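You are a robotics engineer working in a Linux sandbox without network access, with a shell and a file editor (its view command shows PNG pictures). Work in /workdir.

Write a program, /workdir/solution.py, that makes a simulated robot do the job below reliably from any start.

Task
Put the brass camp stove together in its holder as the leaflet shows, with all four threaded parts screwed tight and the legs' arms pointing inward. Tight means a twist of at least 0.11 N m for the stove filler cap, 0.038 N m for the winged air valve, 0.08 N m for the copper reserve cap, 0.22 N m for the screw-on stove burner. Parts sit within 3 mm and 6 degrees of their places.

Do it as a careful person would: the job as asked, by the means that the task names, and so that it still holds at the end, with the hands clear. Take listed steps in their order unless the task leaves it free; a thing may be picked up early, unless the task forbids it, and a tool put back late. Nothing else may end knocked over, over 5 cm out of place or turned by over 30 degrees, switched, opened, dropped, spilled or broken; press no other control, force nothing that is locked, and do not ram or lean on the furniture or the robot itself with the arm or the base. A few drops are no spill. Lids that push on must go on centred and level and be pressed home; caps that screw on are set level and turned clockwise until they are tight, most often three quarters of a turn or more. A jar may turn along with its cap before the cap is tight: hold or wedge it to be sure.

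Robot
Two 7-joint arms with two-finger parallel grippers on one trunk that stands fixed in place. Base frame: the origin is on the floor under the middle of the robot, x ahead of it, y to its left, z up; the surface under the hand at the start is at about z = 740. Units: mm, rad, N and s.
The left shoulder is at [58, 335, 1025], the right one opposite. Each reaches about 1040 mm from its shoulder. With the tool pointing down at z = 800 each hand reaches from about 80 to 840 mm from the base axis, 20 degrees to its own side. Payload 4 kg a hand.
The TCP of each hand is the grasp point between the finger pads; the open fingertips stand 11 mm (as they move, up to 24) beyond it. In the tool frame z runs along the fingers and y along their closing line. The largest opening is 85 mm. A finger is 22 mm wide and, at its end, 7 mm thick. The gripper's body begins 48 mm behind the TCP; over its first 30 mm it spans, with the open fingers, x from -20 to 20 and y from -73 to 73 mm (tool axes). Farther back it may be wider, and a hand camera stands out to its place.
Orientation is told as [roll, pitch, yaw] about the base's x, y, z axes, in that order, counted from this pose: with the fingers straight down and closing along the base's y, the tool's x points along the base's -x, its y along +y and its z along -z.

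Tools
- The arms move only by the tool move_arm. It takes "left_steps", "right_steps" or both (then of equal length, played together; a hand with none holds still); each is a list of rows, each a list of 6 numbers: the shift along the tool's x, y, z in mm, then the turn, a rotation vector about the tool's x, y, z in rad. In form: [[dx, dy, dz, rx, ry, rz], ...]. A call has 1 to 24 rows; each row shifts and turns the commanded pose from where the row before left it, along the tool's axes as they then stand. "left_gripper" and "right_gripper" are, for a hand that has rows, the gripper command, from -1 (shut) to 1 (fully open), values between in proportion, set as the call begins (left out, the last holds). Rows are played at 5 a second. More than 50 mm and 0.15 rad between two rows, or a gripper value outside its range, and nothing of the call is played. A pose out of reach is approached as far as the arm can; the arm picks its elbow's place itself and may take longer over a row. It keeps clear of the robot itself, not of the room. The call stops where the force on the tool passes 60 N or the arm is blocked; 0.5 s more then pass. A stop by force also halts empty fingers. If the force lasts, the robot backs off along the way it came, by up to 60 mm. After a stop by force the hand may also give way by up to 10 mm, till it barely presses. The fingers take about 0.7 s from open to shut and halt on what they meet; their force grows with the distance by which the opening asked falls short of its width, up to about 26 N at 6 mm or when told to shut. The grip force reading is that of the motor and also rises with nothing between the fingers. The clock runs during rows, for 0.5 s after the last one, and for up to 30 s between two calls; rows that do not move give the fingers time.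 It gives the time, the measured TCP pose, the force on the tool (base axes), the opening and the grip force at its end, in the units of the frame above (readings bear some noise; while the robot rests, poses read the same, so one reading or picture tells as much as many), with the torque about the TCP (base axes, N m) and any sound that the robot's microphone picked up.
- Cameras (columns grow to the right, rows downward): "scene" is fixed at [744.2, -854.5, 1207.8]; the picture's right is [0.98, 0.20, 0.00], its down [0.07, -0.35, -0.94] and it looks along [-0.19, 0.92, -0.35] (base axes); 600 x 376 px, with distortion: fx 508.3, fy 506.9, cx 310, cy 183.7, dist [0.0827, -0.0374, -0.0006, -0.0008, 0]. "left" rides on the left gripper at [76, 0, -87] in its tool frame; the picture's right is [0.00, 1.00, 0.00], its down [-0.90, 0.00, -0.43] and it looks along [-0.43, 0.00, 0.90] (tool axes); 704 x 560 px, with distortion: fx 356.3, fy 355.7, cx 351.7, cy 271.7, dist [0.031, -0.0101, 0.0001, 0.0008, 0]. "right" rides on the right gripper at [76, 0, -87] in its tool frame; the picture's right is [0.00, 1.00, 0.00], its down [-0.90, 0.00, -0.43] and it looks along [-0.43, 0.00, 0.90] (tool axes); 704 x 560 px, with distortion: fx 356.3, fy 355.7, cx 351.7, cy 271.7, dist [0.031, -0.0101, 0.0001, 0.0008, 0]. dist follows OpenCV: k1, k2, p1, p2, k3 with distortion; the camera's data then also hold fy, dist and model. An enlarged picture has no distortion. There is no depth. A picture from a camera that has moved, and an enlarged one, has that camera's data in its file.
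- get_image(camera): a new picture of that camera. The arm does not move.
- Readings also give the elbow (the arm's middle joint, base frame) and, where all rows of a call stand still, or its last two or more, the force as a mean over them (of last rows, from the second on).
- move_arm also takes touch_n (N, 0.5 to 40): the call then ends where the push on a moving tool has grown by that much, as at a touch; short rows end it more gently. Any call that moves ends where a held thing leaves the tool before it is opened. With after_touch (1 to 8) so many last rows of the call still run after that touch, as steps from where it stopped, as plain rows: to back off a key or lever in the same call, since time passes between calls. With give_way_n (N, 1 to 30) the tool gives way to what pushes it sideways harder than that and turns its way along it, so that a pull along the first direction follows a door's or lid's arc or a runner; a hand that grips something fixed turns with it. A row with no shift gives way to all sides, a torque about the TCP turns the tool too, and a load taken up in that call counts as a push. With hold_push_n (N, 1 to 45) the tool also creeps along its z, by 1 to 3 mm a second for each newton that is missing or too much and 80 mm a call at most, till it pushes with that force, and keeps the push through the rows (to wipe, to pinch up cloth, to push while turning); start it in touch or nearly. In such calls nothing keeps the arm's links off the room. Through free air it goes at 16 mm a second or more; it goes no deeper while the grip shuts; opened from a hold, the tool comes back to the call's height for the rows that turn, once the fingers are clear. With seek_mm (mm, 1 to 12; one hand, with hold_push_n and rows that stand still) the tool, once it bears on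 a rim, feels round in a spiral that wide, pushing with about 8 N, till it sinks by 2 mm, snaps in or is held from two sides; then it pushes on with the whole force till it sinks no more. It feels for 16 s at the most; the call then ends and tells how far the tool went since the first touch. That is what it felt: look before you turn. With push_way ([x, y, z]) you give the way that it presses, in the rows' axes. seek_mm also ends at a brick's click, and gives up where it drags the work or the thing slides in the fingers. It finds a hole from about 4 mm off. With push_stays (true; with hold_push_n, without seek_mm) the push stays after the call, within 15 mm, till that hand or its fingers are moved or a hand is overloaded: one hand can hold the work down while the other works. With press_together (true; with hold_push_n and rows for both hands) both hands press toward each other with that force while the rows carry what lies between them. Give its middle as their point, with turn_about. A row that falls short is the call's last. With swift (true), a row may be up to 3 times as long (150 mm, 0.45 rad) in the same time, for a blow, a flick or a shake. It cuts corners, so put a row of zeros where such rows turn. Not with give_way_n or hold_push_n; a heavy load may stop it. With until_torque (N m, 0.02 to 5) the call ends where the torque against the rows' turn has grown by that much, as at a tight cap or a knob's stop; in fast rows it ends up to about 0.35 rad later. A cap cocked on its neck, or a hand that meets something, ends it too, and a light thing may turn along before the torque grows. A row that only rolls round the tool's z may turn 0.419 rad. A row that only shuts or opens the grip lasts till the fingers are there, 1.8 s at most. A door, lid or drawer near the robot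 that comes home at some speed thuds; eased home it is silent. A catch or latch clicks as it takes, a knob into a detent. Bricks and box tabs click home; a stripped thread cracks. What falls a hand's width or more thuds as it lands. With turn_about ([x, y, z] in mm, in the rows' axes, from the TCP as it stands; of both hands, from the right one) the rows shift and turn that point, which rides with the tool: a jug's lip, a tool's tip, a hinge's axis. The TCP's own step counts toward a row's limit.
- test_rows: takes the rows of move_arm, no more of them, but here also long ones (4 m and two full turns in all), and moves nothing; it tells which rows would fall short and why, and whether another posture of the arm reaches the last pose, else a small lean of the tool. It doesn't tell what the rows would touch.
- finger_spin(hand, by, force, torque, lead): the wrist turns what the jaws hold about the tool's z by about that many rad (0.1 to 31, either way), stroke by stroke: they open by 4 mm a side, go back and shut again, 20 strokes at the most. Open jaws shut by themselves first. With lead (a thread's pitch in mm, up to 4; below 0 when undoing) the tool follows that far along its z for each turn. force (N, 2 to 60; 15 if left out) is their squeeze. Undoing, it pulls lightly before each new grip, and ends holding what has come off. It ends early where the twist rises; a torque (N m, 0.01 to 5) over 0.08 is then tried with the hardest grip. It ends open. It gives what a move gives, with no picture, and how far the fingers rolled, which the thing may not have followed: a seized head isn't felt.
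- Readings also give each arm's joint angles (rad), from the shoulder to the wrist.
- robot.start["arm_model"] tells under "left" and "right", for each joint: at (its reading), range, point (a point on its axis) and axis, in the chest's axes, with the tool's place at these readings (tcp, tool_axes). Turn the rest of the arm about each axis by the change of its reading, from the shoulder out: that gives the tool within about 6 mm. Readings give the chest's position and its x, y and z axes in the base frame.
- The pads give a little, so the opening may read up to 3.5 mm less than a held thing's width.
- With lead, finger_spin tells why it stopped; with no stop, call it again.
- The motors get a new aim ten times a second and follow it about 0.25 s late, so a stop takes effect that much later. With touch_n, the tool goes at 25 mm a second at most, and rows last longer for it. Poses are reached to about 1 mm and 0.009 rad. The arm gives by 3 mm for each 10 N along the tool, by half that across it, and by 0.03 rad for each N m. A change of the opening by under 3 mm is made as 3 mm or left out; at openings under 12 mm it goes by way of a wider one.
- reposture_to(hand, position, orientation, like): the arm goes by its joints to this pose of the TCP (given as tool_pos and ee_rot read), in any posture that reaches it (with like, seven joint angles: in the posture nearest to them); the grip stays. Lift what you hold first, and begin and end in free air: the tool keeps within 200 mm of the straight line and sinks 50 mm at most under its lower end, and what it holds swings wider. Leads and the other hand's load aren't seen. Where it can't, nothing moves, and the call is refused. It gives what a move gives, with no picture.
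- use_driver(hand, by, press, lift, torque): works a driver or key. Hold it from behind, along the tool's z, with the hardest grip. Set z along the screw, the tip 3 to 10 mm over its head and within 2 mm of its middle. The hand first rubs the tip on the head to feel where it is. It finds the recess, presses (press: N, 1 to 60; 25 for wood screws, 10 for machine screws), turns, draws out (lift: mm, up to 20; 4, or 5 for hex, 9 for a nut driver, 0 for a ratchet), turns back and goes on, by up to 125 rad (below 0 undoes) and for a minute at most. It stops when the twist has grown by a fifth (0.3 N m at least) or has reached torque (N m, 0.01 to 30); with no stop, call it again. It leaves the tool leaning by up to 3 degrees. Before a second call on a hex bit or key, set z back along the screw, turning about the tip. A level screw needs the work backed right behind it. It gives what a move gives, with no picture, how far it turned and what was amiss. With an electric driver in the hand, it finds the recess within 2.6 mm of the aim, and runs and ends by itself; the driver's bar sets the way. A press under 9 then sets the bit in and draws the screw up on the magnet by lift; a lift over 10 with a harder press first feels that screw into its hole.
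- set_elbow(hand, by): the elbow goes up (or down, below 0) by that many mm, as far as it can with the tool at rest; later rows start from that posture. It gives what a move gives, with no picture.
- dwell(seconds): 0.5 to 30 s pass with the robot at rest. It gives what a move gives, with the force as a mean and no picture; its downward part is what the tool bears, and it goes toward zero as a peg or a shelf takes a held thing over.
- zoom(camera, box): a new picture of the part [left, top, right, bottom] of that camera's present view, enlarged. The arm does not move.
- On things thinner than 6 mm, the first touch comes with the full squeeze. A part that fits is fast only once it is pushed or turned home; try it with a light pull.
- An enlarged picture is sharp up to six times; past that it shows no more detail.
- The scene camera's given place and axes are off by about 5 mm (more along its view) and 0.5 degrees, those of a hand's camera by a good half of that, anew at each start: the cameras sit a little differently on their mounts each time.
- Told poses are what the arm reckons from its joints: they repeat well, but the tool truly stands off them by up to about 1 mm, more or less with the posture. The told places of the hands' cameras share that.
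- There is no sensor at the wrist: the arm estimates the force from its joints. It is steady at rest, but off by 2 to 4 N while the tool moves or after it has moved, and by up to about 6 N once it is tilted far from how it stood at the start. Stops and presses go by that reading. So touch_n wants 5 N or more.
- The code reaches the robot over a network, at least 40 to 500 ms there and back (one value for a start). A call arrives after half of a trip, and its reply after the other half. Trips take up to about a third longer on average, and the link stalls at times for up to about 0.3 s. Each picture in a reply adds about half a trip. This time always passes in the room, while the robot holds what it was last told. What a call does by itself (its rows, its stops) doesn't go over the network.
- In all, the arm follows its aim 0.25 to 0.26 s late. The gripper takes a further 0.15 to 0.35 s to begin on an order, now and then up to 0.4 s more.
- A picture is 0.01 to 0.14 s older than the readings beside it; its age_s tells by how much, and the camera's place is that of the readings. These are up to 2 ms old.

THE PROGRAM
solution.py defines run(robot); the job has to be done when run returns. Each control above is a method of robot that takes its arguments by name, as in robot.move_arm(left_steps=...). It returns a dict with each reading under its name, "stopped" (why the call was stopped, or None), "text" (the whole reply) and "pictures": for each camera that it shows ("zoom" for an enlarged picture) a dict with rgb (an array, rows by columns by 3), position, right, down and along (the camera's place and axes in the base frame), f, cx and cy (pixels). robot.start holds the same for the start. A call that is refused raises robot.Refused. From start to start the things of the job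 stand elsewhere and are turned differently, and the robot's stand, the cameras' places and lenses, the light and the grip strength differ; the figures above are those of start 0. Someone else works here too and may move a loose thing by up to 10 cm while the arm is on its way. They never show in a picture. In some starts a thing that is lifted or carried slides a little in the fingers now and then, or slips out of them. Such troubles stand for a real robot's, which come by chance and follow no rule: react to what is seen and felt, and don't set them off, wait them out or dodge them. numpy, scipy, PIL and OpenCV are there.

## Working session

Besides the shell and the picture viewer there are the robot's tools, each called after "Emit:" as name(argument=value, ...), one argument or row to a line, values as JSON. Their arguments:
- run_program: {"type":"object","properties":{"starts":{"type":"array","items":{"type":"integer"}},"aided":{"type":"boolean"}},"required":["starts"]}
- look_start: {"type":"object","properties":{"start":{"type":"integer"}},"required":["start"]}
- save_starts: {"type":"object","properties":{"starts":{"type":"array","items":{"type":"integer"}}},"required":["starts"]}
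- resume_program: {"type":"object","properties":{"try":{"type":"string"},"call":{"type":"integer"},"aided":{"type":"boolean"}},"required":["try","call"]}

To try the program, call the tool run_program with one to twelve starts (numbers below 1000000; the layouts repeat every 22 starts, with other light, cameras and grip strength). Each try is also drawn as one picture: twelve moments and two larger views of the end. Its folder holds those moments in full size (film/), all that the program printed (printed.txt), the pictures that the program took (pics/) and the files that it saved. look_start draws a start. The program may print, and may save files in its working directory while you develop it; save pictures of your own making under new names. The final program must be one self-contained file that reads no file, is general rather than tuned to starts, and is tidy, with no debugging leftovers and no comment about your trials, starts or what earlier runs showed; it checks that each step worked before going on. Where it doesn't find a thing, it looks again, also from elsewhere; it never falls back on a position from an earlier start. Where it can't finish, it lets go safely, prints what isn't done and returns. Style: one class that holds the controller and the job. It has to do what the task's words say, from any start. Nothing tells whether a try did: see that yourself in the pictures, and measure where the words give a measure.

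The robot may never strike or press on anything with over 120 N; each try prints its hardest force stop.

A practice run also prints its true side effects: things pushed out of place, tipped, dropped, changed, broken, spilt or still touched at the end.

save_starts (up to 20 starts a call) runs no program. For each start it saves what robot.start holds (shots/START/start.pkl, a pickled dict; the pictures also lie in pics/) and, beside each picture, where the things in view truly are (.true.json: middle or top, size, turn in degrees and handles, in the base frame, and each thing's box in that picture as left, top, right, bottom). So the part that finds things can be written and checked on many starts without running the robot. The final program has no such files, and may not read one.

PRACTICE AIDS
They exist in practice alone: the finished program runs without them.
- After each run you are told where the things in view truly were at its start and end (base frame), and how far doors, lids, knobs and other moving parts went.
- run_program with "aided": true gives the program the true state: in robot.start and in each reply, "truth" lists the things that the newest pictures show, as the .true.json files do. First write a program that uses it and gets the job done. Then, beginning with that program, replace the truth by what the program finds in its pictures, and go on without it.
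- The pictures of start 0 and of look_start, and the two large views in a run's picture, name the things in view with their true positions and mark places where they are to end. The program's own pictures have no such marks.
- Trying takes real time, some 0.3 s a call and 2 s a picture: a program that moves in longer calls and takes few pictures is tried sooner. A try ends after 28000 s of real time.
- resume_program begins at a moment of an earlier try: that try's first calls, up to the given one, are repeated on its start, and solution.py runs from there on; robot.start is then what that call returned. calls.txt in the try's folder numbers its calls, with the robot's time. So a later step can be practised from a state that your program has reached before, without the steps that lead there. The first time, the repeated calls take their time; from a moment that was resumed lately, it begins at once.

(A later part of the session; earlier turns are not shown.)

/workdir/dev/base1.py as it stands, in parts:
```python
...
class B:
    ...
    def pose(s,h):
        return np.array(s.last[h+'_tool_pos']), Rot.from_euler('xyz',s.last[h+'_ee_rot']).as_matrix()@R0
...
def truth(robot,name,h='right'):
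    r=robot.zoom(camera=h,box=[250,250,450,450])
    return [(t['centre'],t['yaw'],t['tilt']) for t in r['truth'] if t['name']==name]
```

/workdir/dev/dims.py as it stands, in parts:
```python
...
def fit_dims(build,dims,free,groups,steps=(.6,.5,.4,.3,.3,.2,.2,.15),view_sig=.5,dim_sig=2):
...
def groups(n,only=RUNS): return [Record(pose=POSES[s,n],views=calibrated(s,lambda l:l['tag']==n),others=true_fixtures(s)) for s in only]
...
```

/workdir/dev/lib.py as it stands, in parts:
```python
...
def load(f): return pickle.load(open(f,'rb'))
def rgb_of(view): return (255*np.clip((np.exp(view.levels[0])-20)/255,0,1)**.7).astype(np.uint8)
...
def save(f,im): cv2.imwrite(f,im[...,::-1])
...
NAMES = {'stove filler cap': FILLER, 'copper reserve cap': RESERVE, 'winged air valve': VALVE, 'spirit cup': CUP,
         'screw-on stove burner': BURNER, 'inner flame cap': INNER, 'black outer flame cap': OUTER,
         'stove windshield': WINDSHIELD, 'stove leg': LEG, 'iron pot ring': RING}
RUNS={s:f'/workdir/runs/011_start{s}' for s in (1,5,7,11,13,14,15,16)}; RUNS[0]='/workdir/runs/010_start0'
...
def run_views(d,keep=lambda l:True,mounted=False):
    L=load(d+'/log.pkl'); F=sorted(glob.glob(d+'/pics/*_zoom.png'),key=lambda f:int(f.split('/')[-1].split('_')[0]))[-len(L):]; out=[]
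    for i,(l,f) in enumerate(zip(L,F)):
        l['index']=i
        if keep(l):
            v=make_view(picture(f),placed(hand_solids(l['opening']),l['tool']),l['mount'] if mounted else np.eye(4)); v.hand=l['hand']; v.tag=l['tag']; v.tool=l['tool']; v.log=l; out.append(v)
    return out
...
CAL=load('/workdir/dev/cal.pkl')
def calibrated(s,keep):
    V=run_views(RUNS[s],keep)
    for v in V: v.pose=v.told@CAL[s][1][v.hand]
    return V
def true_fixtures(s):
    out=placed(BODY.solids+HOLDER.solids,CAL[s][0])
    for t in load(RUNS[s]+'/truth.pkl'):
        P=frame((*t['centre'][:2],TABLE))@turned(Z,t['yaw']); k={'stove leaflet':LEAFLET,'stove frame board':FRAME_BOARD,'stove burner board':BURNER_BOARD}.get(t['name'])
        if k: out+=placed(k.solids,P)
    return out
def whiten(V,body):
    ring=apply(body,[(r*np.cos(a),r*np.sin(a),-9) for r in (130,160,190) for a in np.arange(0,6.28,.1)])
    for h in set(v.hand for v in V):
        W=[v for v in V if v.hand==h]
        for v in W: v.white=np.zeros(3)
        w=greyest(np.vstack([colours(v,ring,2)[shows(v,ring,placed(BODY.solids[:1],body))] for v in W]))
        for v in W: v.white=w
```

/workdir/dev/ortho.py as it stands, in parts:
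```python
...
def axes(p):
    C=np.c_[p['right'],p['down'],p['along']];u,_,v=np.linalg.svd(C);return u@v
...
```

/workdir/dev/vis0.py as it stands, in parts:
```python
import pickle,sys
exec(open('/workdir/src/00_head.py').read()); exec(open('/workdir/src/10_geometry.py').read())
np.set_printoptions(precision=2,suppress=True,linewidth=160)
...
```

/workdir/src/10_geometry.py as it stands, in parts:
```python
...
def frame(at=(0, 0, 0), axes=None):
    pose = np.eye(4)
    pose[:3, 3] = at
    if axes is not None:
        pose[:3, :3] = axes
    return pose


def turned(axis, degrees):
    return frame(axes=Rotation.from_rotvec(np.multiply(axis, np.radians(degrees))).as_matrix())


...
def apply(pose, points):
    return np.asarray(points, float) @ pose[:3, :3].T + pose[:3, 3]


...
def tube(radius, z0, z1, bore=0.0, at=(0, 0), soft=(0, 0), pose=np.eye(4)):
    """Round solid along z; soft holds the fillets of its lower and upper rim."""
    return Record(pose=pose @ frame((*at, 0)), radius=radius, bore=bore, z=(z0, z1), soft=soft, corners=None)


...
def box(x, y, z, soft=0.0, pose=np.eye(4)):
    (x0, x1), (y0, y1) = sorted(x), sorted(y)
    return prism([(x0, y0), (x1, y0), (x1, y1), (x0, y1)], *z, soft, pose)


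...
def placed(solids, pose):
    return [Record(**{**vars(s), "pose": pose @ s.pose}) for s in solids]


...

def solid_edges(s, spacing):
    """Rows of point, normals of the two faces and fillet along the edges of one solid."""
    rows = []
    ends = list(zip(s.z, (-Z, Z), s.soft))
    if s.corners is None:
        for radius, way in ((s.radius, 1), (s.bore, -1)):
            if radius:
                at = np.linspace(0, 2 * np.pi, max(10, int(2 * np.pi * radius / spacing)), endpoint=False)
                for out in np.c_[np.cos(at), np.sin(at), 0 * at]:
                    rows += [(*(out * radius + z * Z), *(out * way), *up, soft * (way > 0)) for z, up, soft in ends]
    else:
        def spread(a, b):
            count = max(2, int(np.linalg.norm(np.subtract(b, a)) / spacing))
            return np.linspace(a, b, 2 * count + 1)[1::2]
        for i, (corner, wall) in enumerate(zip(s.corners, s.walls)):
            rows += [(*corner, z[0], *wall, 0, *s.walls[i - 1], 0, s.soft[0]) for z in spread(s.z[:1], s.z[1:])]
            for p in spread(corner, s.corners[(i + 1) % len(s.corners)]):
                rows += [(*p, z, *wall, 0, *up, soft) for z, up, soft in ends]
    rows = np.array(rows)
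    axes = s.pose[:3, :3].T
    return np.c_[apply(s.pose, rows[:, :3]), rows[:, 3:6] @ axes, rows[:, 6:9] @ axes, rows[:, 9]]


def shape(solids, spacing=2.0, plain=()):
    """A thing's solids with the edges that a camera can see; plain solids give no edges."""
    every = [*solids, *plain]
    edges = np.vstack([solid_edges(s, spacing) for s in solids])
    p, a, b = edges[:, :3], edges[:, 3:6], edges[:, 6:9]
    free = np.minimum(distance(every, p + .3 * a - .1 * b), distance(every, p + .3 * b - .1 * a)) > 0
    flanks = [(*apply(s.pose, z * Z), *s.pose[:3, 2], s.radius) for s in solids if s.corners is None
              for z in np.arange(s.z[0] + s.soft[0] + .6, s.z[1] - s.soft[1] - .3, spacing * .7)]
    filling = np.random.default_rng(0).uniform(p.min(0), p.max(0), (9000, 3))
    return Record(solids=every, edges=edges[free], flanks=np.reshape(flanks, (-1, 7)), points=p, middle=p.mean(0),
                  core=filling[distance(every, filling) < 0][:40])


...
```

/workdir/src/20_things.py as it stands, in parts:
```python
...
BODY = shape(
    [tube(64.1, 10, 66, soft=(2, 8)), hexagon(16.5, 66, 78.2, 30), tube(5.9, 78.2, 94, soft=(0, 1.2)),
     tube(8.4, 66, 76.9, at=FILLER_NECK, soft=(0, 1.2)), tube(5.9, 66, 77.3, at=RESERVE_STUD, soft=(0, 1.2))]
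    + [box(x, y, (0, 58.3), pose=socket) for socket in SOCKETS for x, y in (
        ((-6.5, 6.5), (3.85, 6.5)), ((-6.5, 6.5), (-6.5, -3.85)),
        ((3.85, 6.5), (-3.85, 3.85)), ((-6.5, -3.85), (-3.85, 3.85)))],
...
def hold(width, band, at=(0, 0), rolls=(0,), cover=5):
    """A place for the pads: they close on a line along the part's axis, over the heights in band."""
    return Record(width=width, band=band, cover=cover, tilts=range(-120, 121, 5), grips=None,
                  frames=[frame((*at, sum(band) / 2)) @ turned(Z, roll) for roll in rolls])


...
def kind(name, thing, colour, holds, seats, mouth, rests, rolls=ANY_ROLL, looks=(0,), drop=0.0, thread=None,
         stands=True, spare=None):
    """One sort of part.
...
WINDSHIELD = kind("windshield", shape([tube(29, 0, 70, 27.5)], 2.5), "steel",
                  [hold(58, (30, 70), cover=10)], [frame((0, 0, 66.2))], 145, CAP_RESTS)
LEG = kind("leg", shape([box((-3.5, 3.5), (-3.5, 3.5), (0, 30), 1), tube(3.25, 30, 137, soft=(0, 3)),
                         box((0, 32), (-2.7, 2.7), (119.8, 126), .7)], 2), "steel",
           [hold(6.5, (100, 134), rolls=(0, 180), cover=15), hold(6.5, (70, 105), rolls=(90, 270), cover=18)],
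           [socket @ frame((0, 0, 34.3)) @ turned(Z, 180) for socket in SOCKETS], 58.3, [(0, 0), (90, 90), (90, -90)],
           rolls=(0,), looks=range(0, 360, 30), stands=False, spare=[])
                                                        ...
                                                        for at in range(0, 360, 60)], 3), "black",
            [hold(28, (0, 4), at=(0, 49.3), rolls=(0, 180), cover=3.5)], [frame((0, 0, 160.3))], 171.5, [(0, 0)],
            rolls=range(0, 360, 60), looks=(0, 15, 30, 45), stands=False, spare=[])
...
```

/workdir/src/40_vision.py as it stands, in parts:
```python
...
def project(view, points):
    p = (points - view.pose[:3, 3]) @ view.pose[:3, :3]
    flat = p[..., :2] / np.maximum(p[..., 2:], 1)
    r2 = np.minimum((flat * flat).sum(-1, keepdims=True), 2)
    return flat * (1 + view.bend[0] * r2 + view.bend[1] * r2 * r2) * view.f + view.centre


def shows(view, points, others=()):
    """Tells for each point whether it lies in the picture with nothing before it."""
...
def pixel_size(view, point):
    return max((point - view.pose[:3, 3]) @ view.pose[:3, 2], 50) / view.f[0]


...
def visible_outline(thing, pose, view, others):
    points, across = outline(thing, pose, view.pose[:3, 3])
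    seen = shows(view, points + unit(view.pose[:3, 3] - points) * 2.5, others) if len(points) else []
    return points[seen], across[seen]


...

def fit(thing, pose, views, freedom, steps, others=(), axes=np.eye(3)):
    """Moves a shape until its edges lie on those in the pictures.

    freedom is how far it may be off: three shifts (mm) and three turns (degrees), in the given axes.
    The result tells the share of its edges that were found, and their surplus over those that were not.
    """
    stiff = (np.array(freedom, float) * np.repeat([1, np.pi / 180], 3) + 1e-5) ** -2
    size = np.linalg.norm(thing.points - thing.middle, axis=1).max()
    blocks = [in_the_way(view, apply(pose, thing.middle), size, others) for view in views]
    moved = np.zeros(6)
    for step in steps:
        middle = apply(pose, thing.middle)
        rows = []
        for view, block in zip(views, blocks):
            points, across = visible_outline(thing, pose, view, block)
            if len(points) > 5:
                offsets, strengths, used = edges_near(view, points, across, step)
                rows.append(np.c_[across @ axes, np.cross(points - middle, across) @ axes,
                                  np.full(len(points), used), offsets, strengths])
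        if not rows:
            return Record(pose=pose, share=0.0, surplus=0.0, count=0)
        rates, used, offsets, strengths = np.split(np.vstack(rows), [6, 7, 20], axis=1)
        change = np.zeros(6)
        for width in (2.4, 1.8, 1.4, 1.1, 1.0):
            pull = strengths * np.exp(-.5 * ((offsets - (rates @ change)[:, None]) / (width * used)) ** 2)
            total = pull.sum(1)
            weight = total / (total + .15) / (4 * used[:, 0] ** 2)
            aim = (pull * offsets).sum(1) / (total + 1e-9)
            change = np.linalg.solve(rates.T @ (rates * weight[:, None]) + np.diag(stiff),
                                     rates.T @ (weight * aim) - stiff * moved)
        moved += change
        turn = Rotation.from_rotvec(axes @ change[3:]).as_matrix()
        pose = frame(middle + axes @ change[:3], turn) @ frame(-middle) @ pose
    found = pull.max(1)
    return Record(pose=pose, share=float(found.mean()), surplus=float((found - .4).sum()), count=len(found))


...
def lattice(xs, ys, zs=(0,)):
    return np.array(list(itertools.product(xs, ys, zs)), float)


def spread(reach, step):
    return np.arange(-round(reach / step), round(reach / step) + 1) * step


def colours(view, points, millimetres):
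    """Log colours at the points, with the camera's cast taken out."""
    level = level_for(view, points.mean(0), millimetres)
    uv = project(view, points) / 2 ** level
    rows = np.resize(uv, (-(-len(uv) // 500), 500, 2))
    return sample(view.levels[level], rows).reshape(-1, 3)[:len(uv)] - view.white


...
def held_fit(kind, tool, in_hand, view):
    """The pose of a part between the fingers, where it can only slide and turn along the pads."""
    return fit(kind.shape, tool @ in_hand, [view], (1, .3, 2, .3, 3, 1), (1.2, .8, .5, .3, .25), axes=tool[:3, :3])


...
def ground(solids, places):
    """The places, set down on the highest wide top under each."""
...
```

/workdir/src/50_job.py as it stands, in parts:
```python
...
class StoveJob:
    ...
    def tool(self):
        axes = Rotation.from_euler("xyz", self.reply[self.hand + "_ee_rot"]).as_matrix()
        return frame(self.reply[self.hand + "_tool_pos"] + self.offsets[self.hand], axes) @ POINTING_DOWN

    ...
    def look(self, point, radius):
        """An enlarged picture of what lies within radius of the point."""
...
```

View /tmp/a.png

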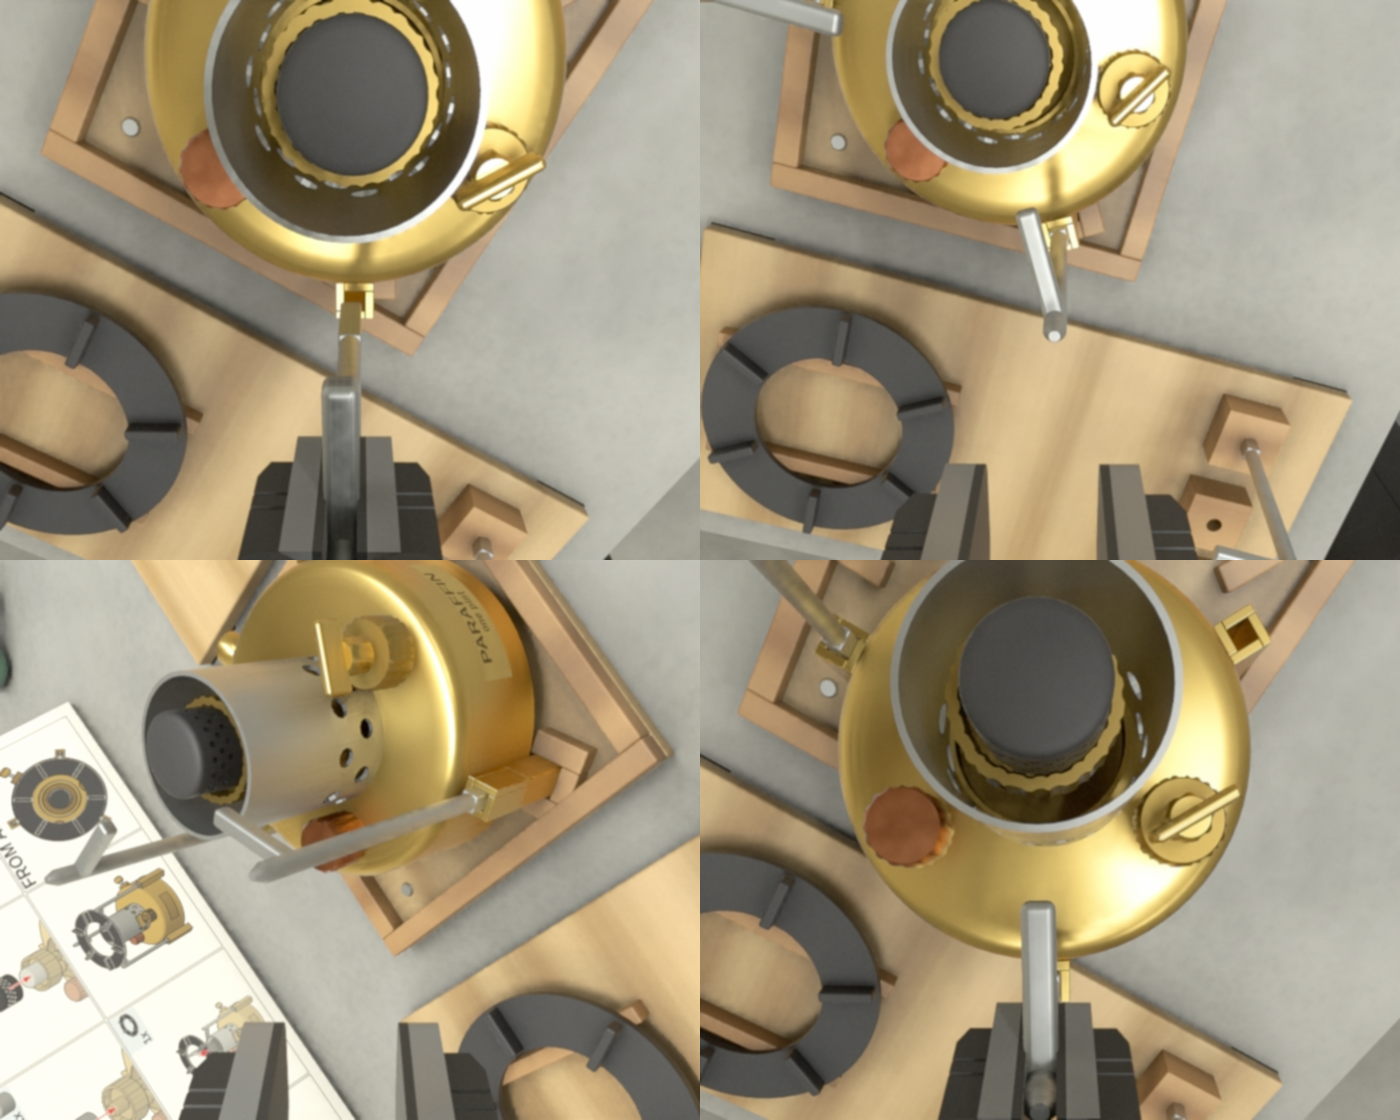

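```bash
cd /workdir; cat > /tmp/l2.py <<'E'
exec(open('/workdir/dev/lib.py').read())
V=run_views('runs/020_start10',lambda l:l['tag']=='leg' and l['call'] in (1065,1099),True)
ims=[]
def crop(v,pts,c,w,h,k=5):
    lo=(project(v,c)-(w/2,h/2)).astype(int); im=np.pad(rgb_of(v),((200,200),(200,200),(0,0)))[lo[1]+200:lo[1]+200+h,lo[0]+200:lo[0]+200+w]
    im=cv2.resize(im,None,fx=k,fy=k,interpolation=cv2.INTER_CUBIC); raw=im.copy()
    for u in (project(v,pts)-lo+.5)*k-.5: cv2.circle(im,(int(u[0]*16),int(u[1]*16)),20,(0,255,255),-1,cv2.LINE_AA,4)
    return np.hstack([raw,im])
for v in V:
    v.pose[:3,3]+=v.log['offset']; ih=v.log['held'][1]; P=v.tool@ih
    f=held_fit(LEG,v.tool,ih,v); print(ih[:3,3],ih[:3,0],(np.linalg.inv(v.tool)@f.pose-ih)[:3,3],pixel_size(v,P[:3,3]))
    for Q in (P,f.pose):
        ims.append(crop(v,visible_outline(LEG.shape,Q,v,[])[0],apply(Q,(0,0,85)),60,280,3))
save('/tmp/a.png',np.hstack(ims))
E
python3 /tmp/l2.py; cat dev/dims.py | head -40
```

```text
[ -0.24   0.   124.87] [-1. -0.  0.] [ 0.05 -0.01 -0.26] 0.30401271524790047
[  0.96  -0.   124.31] [ 1. -0. -0.] [ 2.19 -0.05  0.65] 0.33778209511963914
exec(open('/workdir/dev/lib.py').read())
from scipy.spatial import cKDTree
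def fit_dims(build,dims,free,groups,steps=(.6,.5,.4,.3,.3,.2,.2,.15),view_sig=.5,dim_sig=2):
    dims=dict(dims); nv=sum(len(g.views) for g in groups); n=len(free)+6*len(groups)+3*nv; tot=np.zeros(n)
    sig=np.r_[[dim_sig]*len(free),np.concatenate([getattr(g,'sig',(3,3,3,.1,.1,.1)) for g in groups]),[view_sig]*3*nv]
    for step in steps:
        th=build(dims); alt=[build({**dims,k:dims[k]+.02}) for k in free]; J=[];OFF=[];W=[];S=[];iv=0
        for ig,g in enumerate(groups):
            for v in g.views:
                eye=v.pose[:3,3]; P,M=visible_outline(th,g.pose,v,in_the_way(v,g.pose[:3,3],70,g.others))
                if len(P)>3:
                    j=np.zeros((len(P),n))
                    for i,a in enumerate(alt):
                        Q,_=outline(a,g.pose,eye); d,ix=cKDTree(Q).query(P); j[:,i]=np.where(d<.06,((Q[ix]-P)*M).sum(1)/.02,0)
                    o=len(free)+6*ig; j[:,o:o+3]=M; j[:,o+3:o+6]=np.cross(P-g.pose[:3,3],M)
                    o=len(free)+6*len(groups)+3*iv; j[:,o:o+3]=-M
                    off,w,st=edges_near(v,P,M,step); J.append(j);OFF.append(off);W.append(w);S.append(np.full(len(P),st))
                iv+=1
        J,OFF,W,S=np.vstack(J),np.vstack(OFF),np.vstack(W),np.concatenate(S); x=np.zeros(n)
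        for sg in (2.5,2,1.5,1.5,1.2,1.2):
            a=W*np.exp(-.5*((OFF-(J@x)[:,None])/(sg*S[:,None]))**2); t=a.sum(1); y=(a*OFF).sum(1)/(t+1e-9); w=t/(t+.15)/S**2/4
            x=np.linalg.solve(J.T@(J*w[:,None])+np.diag(sig**-2.),J.T@(w*y)-tot/sig**2)
        tot+=x; iv=0
        for i,k in enumerate(free): dims[k]+=x[i]
        for ig,g in enumerate(groups):
            o=len(free)+6*ig; g.pose=frame(g.pose[:3,3]+x[o:o+3],Rotation.from_rotvec(x[o+3:o+6]).as_matrix()@g.pose[:3,:3])
            for v in g.views:
                o=len(free)+6*len(groups)+3*iv; v.pose=shifted(v.pose,x[o:o+3]); iv+=1
    print({k:round(float(dims[k]),2) for k in free},'hit',round(float(np.mean(t>.3)),2),'res',round(float(np.median(abs(y-J@x)[t>.3])),3))
    return dims
POSES=load('/workdir/dev/poses.pkl')
def groups(n,only=RUNS): return [Record(pose=POSES[s,n],views=calibrated(s,lambda l:l['tag']==n),others=true_fixtures(s)) for s in only]
def go(n,build,dims,pic=None,only=RUNS,fixed=()):
    G=groups(n,only); print(n,end=' '); d=fit_dims(build,dims,[k for k in dims if k not in fixed],G); th=build(d)
    print('   low',[round(float(apply(g.pose,th.points)[:,2].min()),1) for g in G],'tilt',[round(angle(g.pose[:3,2],Z)) for g in G])
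    return [draw(G[i].views[j],visible_outline(th,G[i].pose,G[i].views[j],G[i].others)[0]) for i,j in pic or []]
```

View /tmp/a.png

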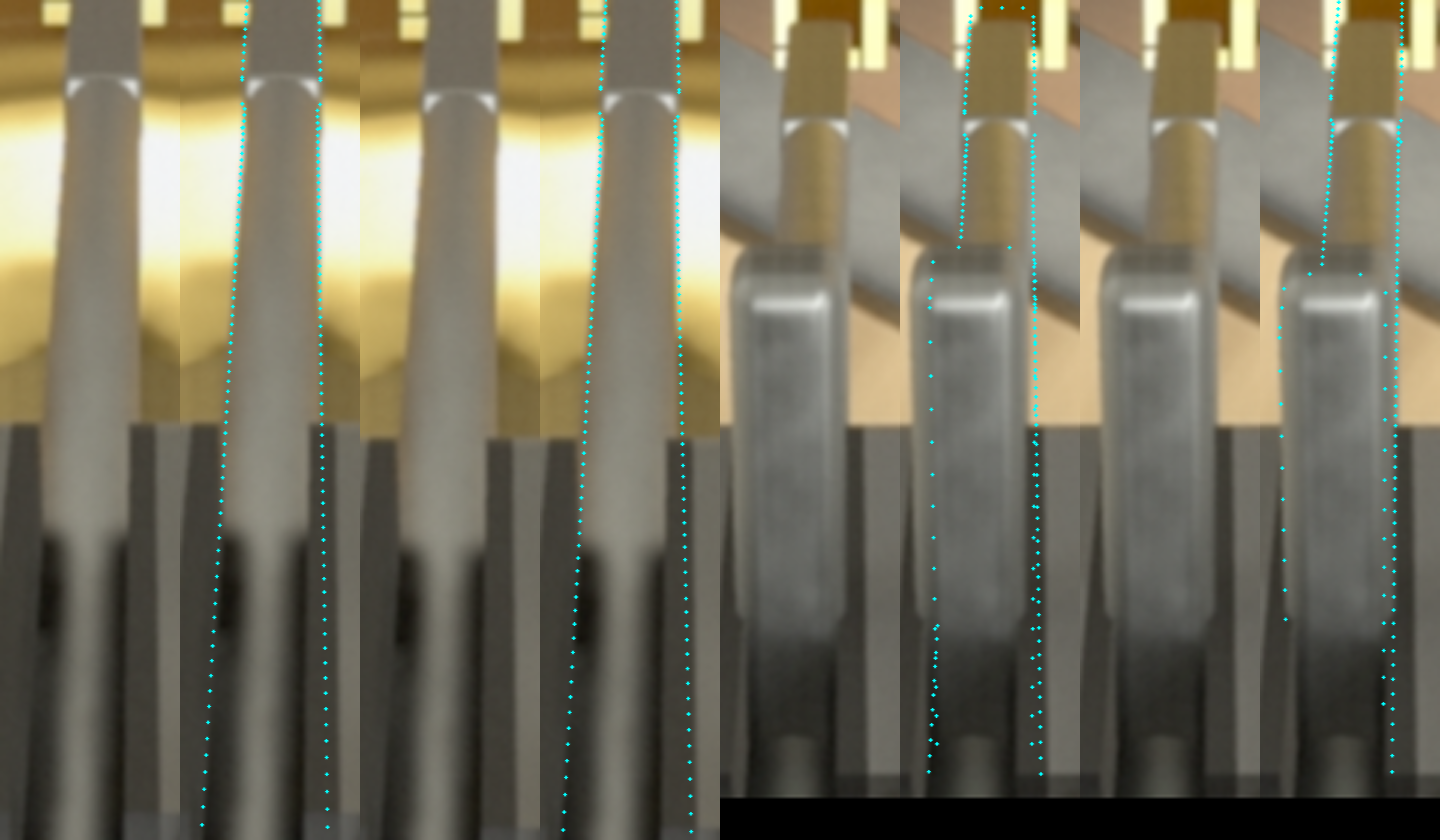

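```bash
cd /workdir; python3 - <<'E'
p='src/10_geometry.py'; s=open(p).read()
s=s.replace("count = max(2, int(np.linalg.norm(np.subtract(b, a)) / spacing))","count = int(np.clip(np.linalg.norm(np.subtract(b, a)) / spacing, 2, most))")
s=s.replace("def solid_edges(s, spacing):","def solid_edges(s, spacing, most):")
s=s.replace('''def shape(solids, spacing=2.0, plain=()):
    """A thing's solids with the edges that a camera can see; plain solids give no edges."""''','''def shape(solids, spacing=2.0, plain=(), most=99):
    """A thing's solids with the edges that a camera can see; plain solids give no edges.

    Points lie on the edges at this spacing, but no more than most on a straight one.
    """''')
s=s.replace("solid_edges(s, spacing) for","solid_edges(s, spacing, most) for")
s=s.replace("for z in np.arange(s.z[0] + s.soft[0] + .6, s.z[1] - s.soft[1] - .3, spacing * .7)]","for z in np.arange(s.z[0] + s.soft[0] + .6, s.z[1] - s.soft[1] - .3,\n                                 max(spacing * .7, (s.z[1] - s.z[0]) / most / 3))]")
open(p,'w').write(s)
p='src/40_vision.py'; s=open(p).read()
s=s.replace('''    stiff = (np.array(freedom, float) * np.repeat([1, np.pi / 180], 3) + 1e-5) ** -2
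''','''    stiff = (np.r_[np.array(freedom) * np.repeat([1, np.pi / 180], 3), swell] + 1e-5) ** -2
''')
s=s.replace("def fit(thing, pose, views, freedom, steps, others=(), axes=np.eye(3)):","def fit(thing, pose, views, freedom, steps, others=(), axes=np.eye(3), swell=.1):")
s=s.replace("in the given axes.\n    The result","in the given axes;\n    swell is how much wider or narrower than it is the shape may look.\n    The result")
s=s.replace("    moved = np.zeros(6)\n","    moved = np.zeros(7)\n")
s=s.replace('''np.cross(points - middle, across) @ axes,
                                  np.full''','''np.cross(points - middle, across) @ axes, np.ones(len(points)),
                                  np.full''')
s=s.replace("[6, 7, 20], axis=1)\n        change = np.zeros(6)","[7, 8, 21], axis=1)\n        change = np.zeros(7)")
s=s.replace("moved += change\n        turn = Rotation.from_rotvec(axes @ change[3:])","moved[:6] += change[:6]\n        turn = Rotation.from_rotvec(axes @ change[3:6])")
open(p,'w').write(s)
E
cat > /tmp/l3.py <<'E'
exec(open('/workdir/dev/dims.py').read())
def build(d): return shape([box((-d['f'],d['f']),(-d['f'],d['f']),(0,d['fl']),.5), tube(d['r'],d['fl'],d['t0']), tube(d['rt'],d['t0'],137,soft=(0,.3)), box((0,d['al']),(-d['aw'],d['aw']),(d['a0'],d['a1']),d['s'])],.9,most=10)
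G=groups('stove leg')
for run,calls in (('020_start10',[(1047,1050),(1076,1079),(1086,1089),(1110,1113)]),('019_start10',[(1053,1056),(1080,1083),(1107,1110),(1134,1137),(1160,1163)])):
    S=load(f'runs/{run}/states.pkl'); A=run_views('runs/'+run,lambda l:l['tag']=='leg' and l['call']<1200 and not l['held'],True)
    for c in calls:
        V=[v for v in A if v.log['call'] in c]
        nxt=[l for l in load(f'runs/{run}/log.pkl') if l['call']>c[1]][0]
        if len(V)<2: continue
        P=min([p for p in nxt['parts'][8:11]],key=lambda p:np.linalg.norm(project(V[0],apply(p,(0,0,68)))-V[0].size/2))
        G.append(Record(pose=P,views=V,others=[Record(**s) for s in S[min(S)]['fixtures']]+placed(BODY.solids,nxt['body'])+placed(WINDSHIELD.shape.solids,nxt['parts'][7])))
print(len(G))
d=dict(f=3.4,fl=30,r=3.25,t0=133,rt=1.8,al=32,aw=2.7,a0=119.8,a1=126,s=.5)
d=fit_dims(build,d,['f','fl','r','rt','al','aw','a0','a1'],G)
print([round(g.pose[2,3],1) for g in G])
E
python3 /tmp/l3.py
```

```text
18
{'f': 3.44, 'fl': 29.65, 'r': 3.24, 'rt': 1.5, 'al': 31.66, 'aw': 2.44, 'a0': 118.64, 'a1': 124.71} hit 0.76 res 0.084
[np.float64(752.0), np.float64(752.3), np.float64(752.6), np.float64(759.0), np.float64(752.8), np.float64(752.5), np.float64(752.6), np.float64(752.8), np.float64(752.2), np.float64(753.1), np.float64(784.3), np.float64(752.9), np.float64(783.8), np.float64(752.4), np.float64(783.4), np.float64(784.0), np.float64(783.7), np.float64(783.4)]
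```

```bash
cd /workdir; python3 - <<'E'
p='src/20_things.py'; s=open(p).read()
a=s.index('LEG = kind('); b=s.index('           [hold(6.5, (100')
s=s[:a]+'''LEG = kind("leg", shape([box((-3.45, 3.45), (-3.45, 3.45), (0, 30), .5), tube(3.25, 30, 133, soft=(0, 1)),
                         tube(1.6, 133, 137), box((0, 31.7), (-2.5, 2.5), (119, 125.1), .5)], .9, most=10), "steel",
'''+s[b:]
s=s.replace("[frame((0, 0, 160.3))], 171.5","[frame((0, 0, 159.4))], 171.5")
open(p,'w').write(s)
E
cat > /tmp/l2.py <<'E'
exec(open('/workdir/dev/lib.py').read())
V=run_views('runs/020_start10',lambda l:l['tag']=='leg' and l['call'] in (1065,1099),True)+run_views('runs/019_start10',lambda l:l['tag']=='leg' and l['call'] in (1123,1203,1440,1466),True)
ims=[]
def crop(v,pts,c,w,h,k=5):
    lo=(project(v,c)-(w/2,h/2)).astype(int); im=np.pad(rgb_of(v),((200,200),(200,200),(0,0)))[lo[1]+200:lo[1]+200+h,lo[0]+200:lo[0]+200+w]
    im=cv2.resize(im,None,fx=k,fy=k,interpolation=cv2.INTER_CUBIC); raw=im.copy()
    for u in (project(v,pts)-lo+.5)*k-.5: cv2.circle(im,(int(u[0]*16),int(u[1]*16)),20,(0,255,255),-1,cv2.LINE_AA,4)
    return im
for v in V:
    ih=v.log['held'][1]; P=v.tool@ih
    f=held_fit(LEG,v.tool,ih,v); print(ih[:3,3],(np.linalg.inv(v.tool)@f.pose)[:3,3],f.share,f.count,[(np.linalg.inv(v.tool)@held_fit(LEG,v.tool,frame(d)@turned(Y,a)@ih,v).pose)[[0,2],3].round(1) for d,a in (((0,0,2),0),((0,0,-2),1),((0,0,0),-1.5))])
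    for Q in (f.pose,):
        ims.append(crop(v,visible_outline(LEG.shape,Q,v,[])[0],apply(Q,(0,0,70)),55,190,4))
save('/tmp/a.png',np.hstack(ims))
E
python3 /tmp/l2.py
```

```text
[ -0.24   0.   124.87] [ -0.22   0.1  124.42] 0.6250990374294448 150 [array([ -0.5, 125.2]), array([  0.3, 122.9]), array([ -0.7, 126. ])]
[  0.96  -0.   124.31] [ -0.04  -0.34 123.06] 0.6203262452977172 118 [array([ -0.6, 124.4]), array([  0.7, 121.1]), array([ -0.5, 124.3])]
[ -0.2   0.  124.1] [ -0.79   0.28 123.76] 0.6334035164958653 153 [array([  2.1, 123.7]), array([ -0.3, 122.2]), array([ -1.2, 125. ])]
[  0.56  -0.   123.96] [  2.49   0.26 124.2 ] 0.623092690415724 150 [array([  2.3, 124.9]), array([  3. , 122.6]), array([ -2.2, 123. ])]
[ -0.65  -0.   124.09] [ -1.38   0.36 122.62] 0.7070085755612773 121 [array([ -1.7, 123.7]), array([ -0.6, 120.7]), array([ -1.7, 123.7])]
[ -0.3    0.   124.68] [  1.72  -0.28 124.15] 0.5989531403742194 119 [array([  1.2, 125.6]), array([  2.3, 122.5]), array([  1.1, 125.7])]
```

View /tmp/a.png

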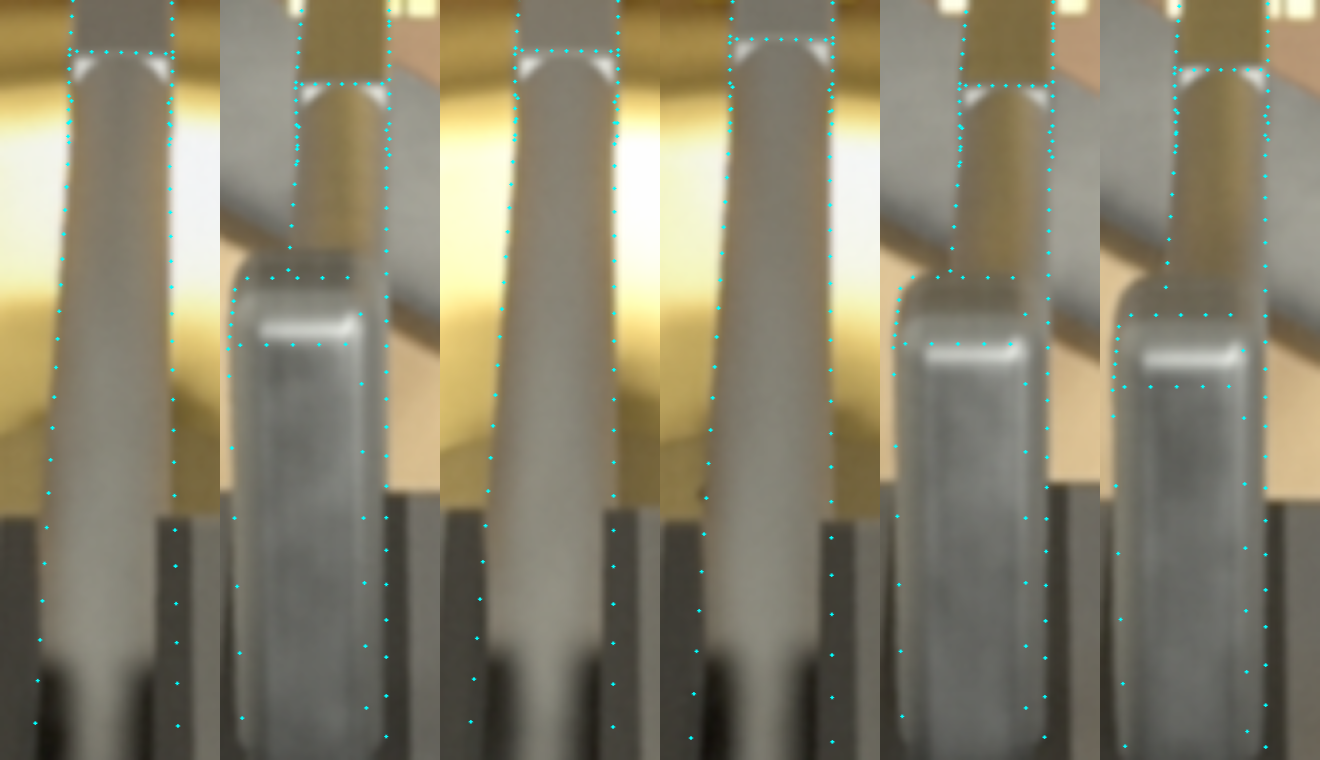

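```bash
cd /workdir; cat > /tmp/b1.py <<'E'
exec(open('/workdir/dev/lib.py').read())
def oddness(views, middle, reach, solids, cell=2.5):
    axis = spread(reach, cell); n=len(axis)
    places = ground(solids, middle + lattice(axis, axis))
    layers=[]; cols=[]
    for view in views:
        seen = shows(view, places + Z * 1, solids)
        if seen.sum()<50: continue
        logs = np.zeros((n*n,3),np.float32); logs[seen]=colours(view, places[seen], cell*.7)
        odd=np.full(n*n,np.nan)
        for top in set(places[:,2]):
            mask=(seen&(places[:,2]==top)).reshape(n,n)
            mask=cv2.erode(mask.astype(np.uint8),np.ones((5,5))).astype(np.float32)[...,None]
            image=logs.reshape(n,n,3); weight=mask
            for _ in range(3):
                back=cv2.GaussianBlur(image*weight,(0,0),7)/(cv2.GaussianBlur(weight,(0,0),7)[...,None]+1e-6)
                off=np.linalg.norm(image-back,axis=2,keepdims=True)
                weight=(mask/(1+(off/.1)**2)**2).astype(np.float32)
            odd[mask.ravel()>0]=off.ravel()[mask.ravel()>0]
        layers.append(odd); cols.append(np.where(seen[:,None],logs,np.nan))
    return places,n,np.array(layers),np.array(cols)
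import warnings; warnings.simplefilter('ignore')
ims=[]
for s in map(int,sys.argv[1:]):
    V=calibrated(s,lambda l:l['tag'] in ('over',)); whiten(V,CAL[s][0]); O=true_fixtures(s); T=load(RUNS[s]+'/truth.pkl'); t0=time.time()
    P,n,L,C=oddness(V,CAL[s][0][:3,3],450,O); print(time.time()-t0)
    col=np.nan_to_num(np.clip(np.exp(np.nanmedian(C,0))*130,0,255)).reshape(n,n,3).astype(np.uint8)
    m=np.nanmin(L,0); g=np.where(np.isnan(m),60,np.clip(m*700,0,255)).reshape(n,n).astype(np.uint8); g=np.dstack([g]*3)
    for t in T:
        if t['name'] in NAMES:
            i,j=((np.array(t['centre'][:2])-P[0,:2])/2.5).astype(int); cv2.circle(g,(int(j),int(i)),12,(255,0,0) if 'inner' in t['name'] else (0,160,0),1)
    ims.append(np.vstack([col[::-1,::-1],g[::-1,::-1]]))
save('/tmp/a.png',cv2.resize(np.hstack(ims),None,fx=1.35,fy=1.35))
E
python3 /tmp/b1.py 1 5 11 14
```

```text
2.6572275161743164
2.2731125354766846
2.4296715259552
2.4529783725738525
```

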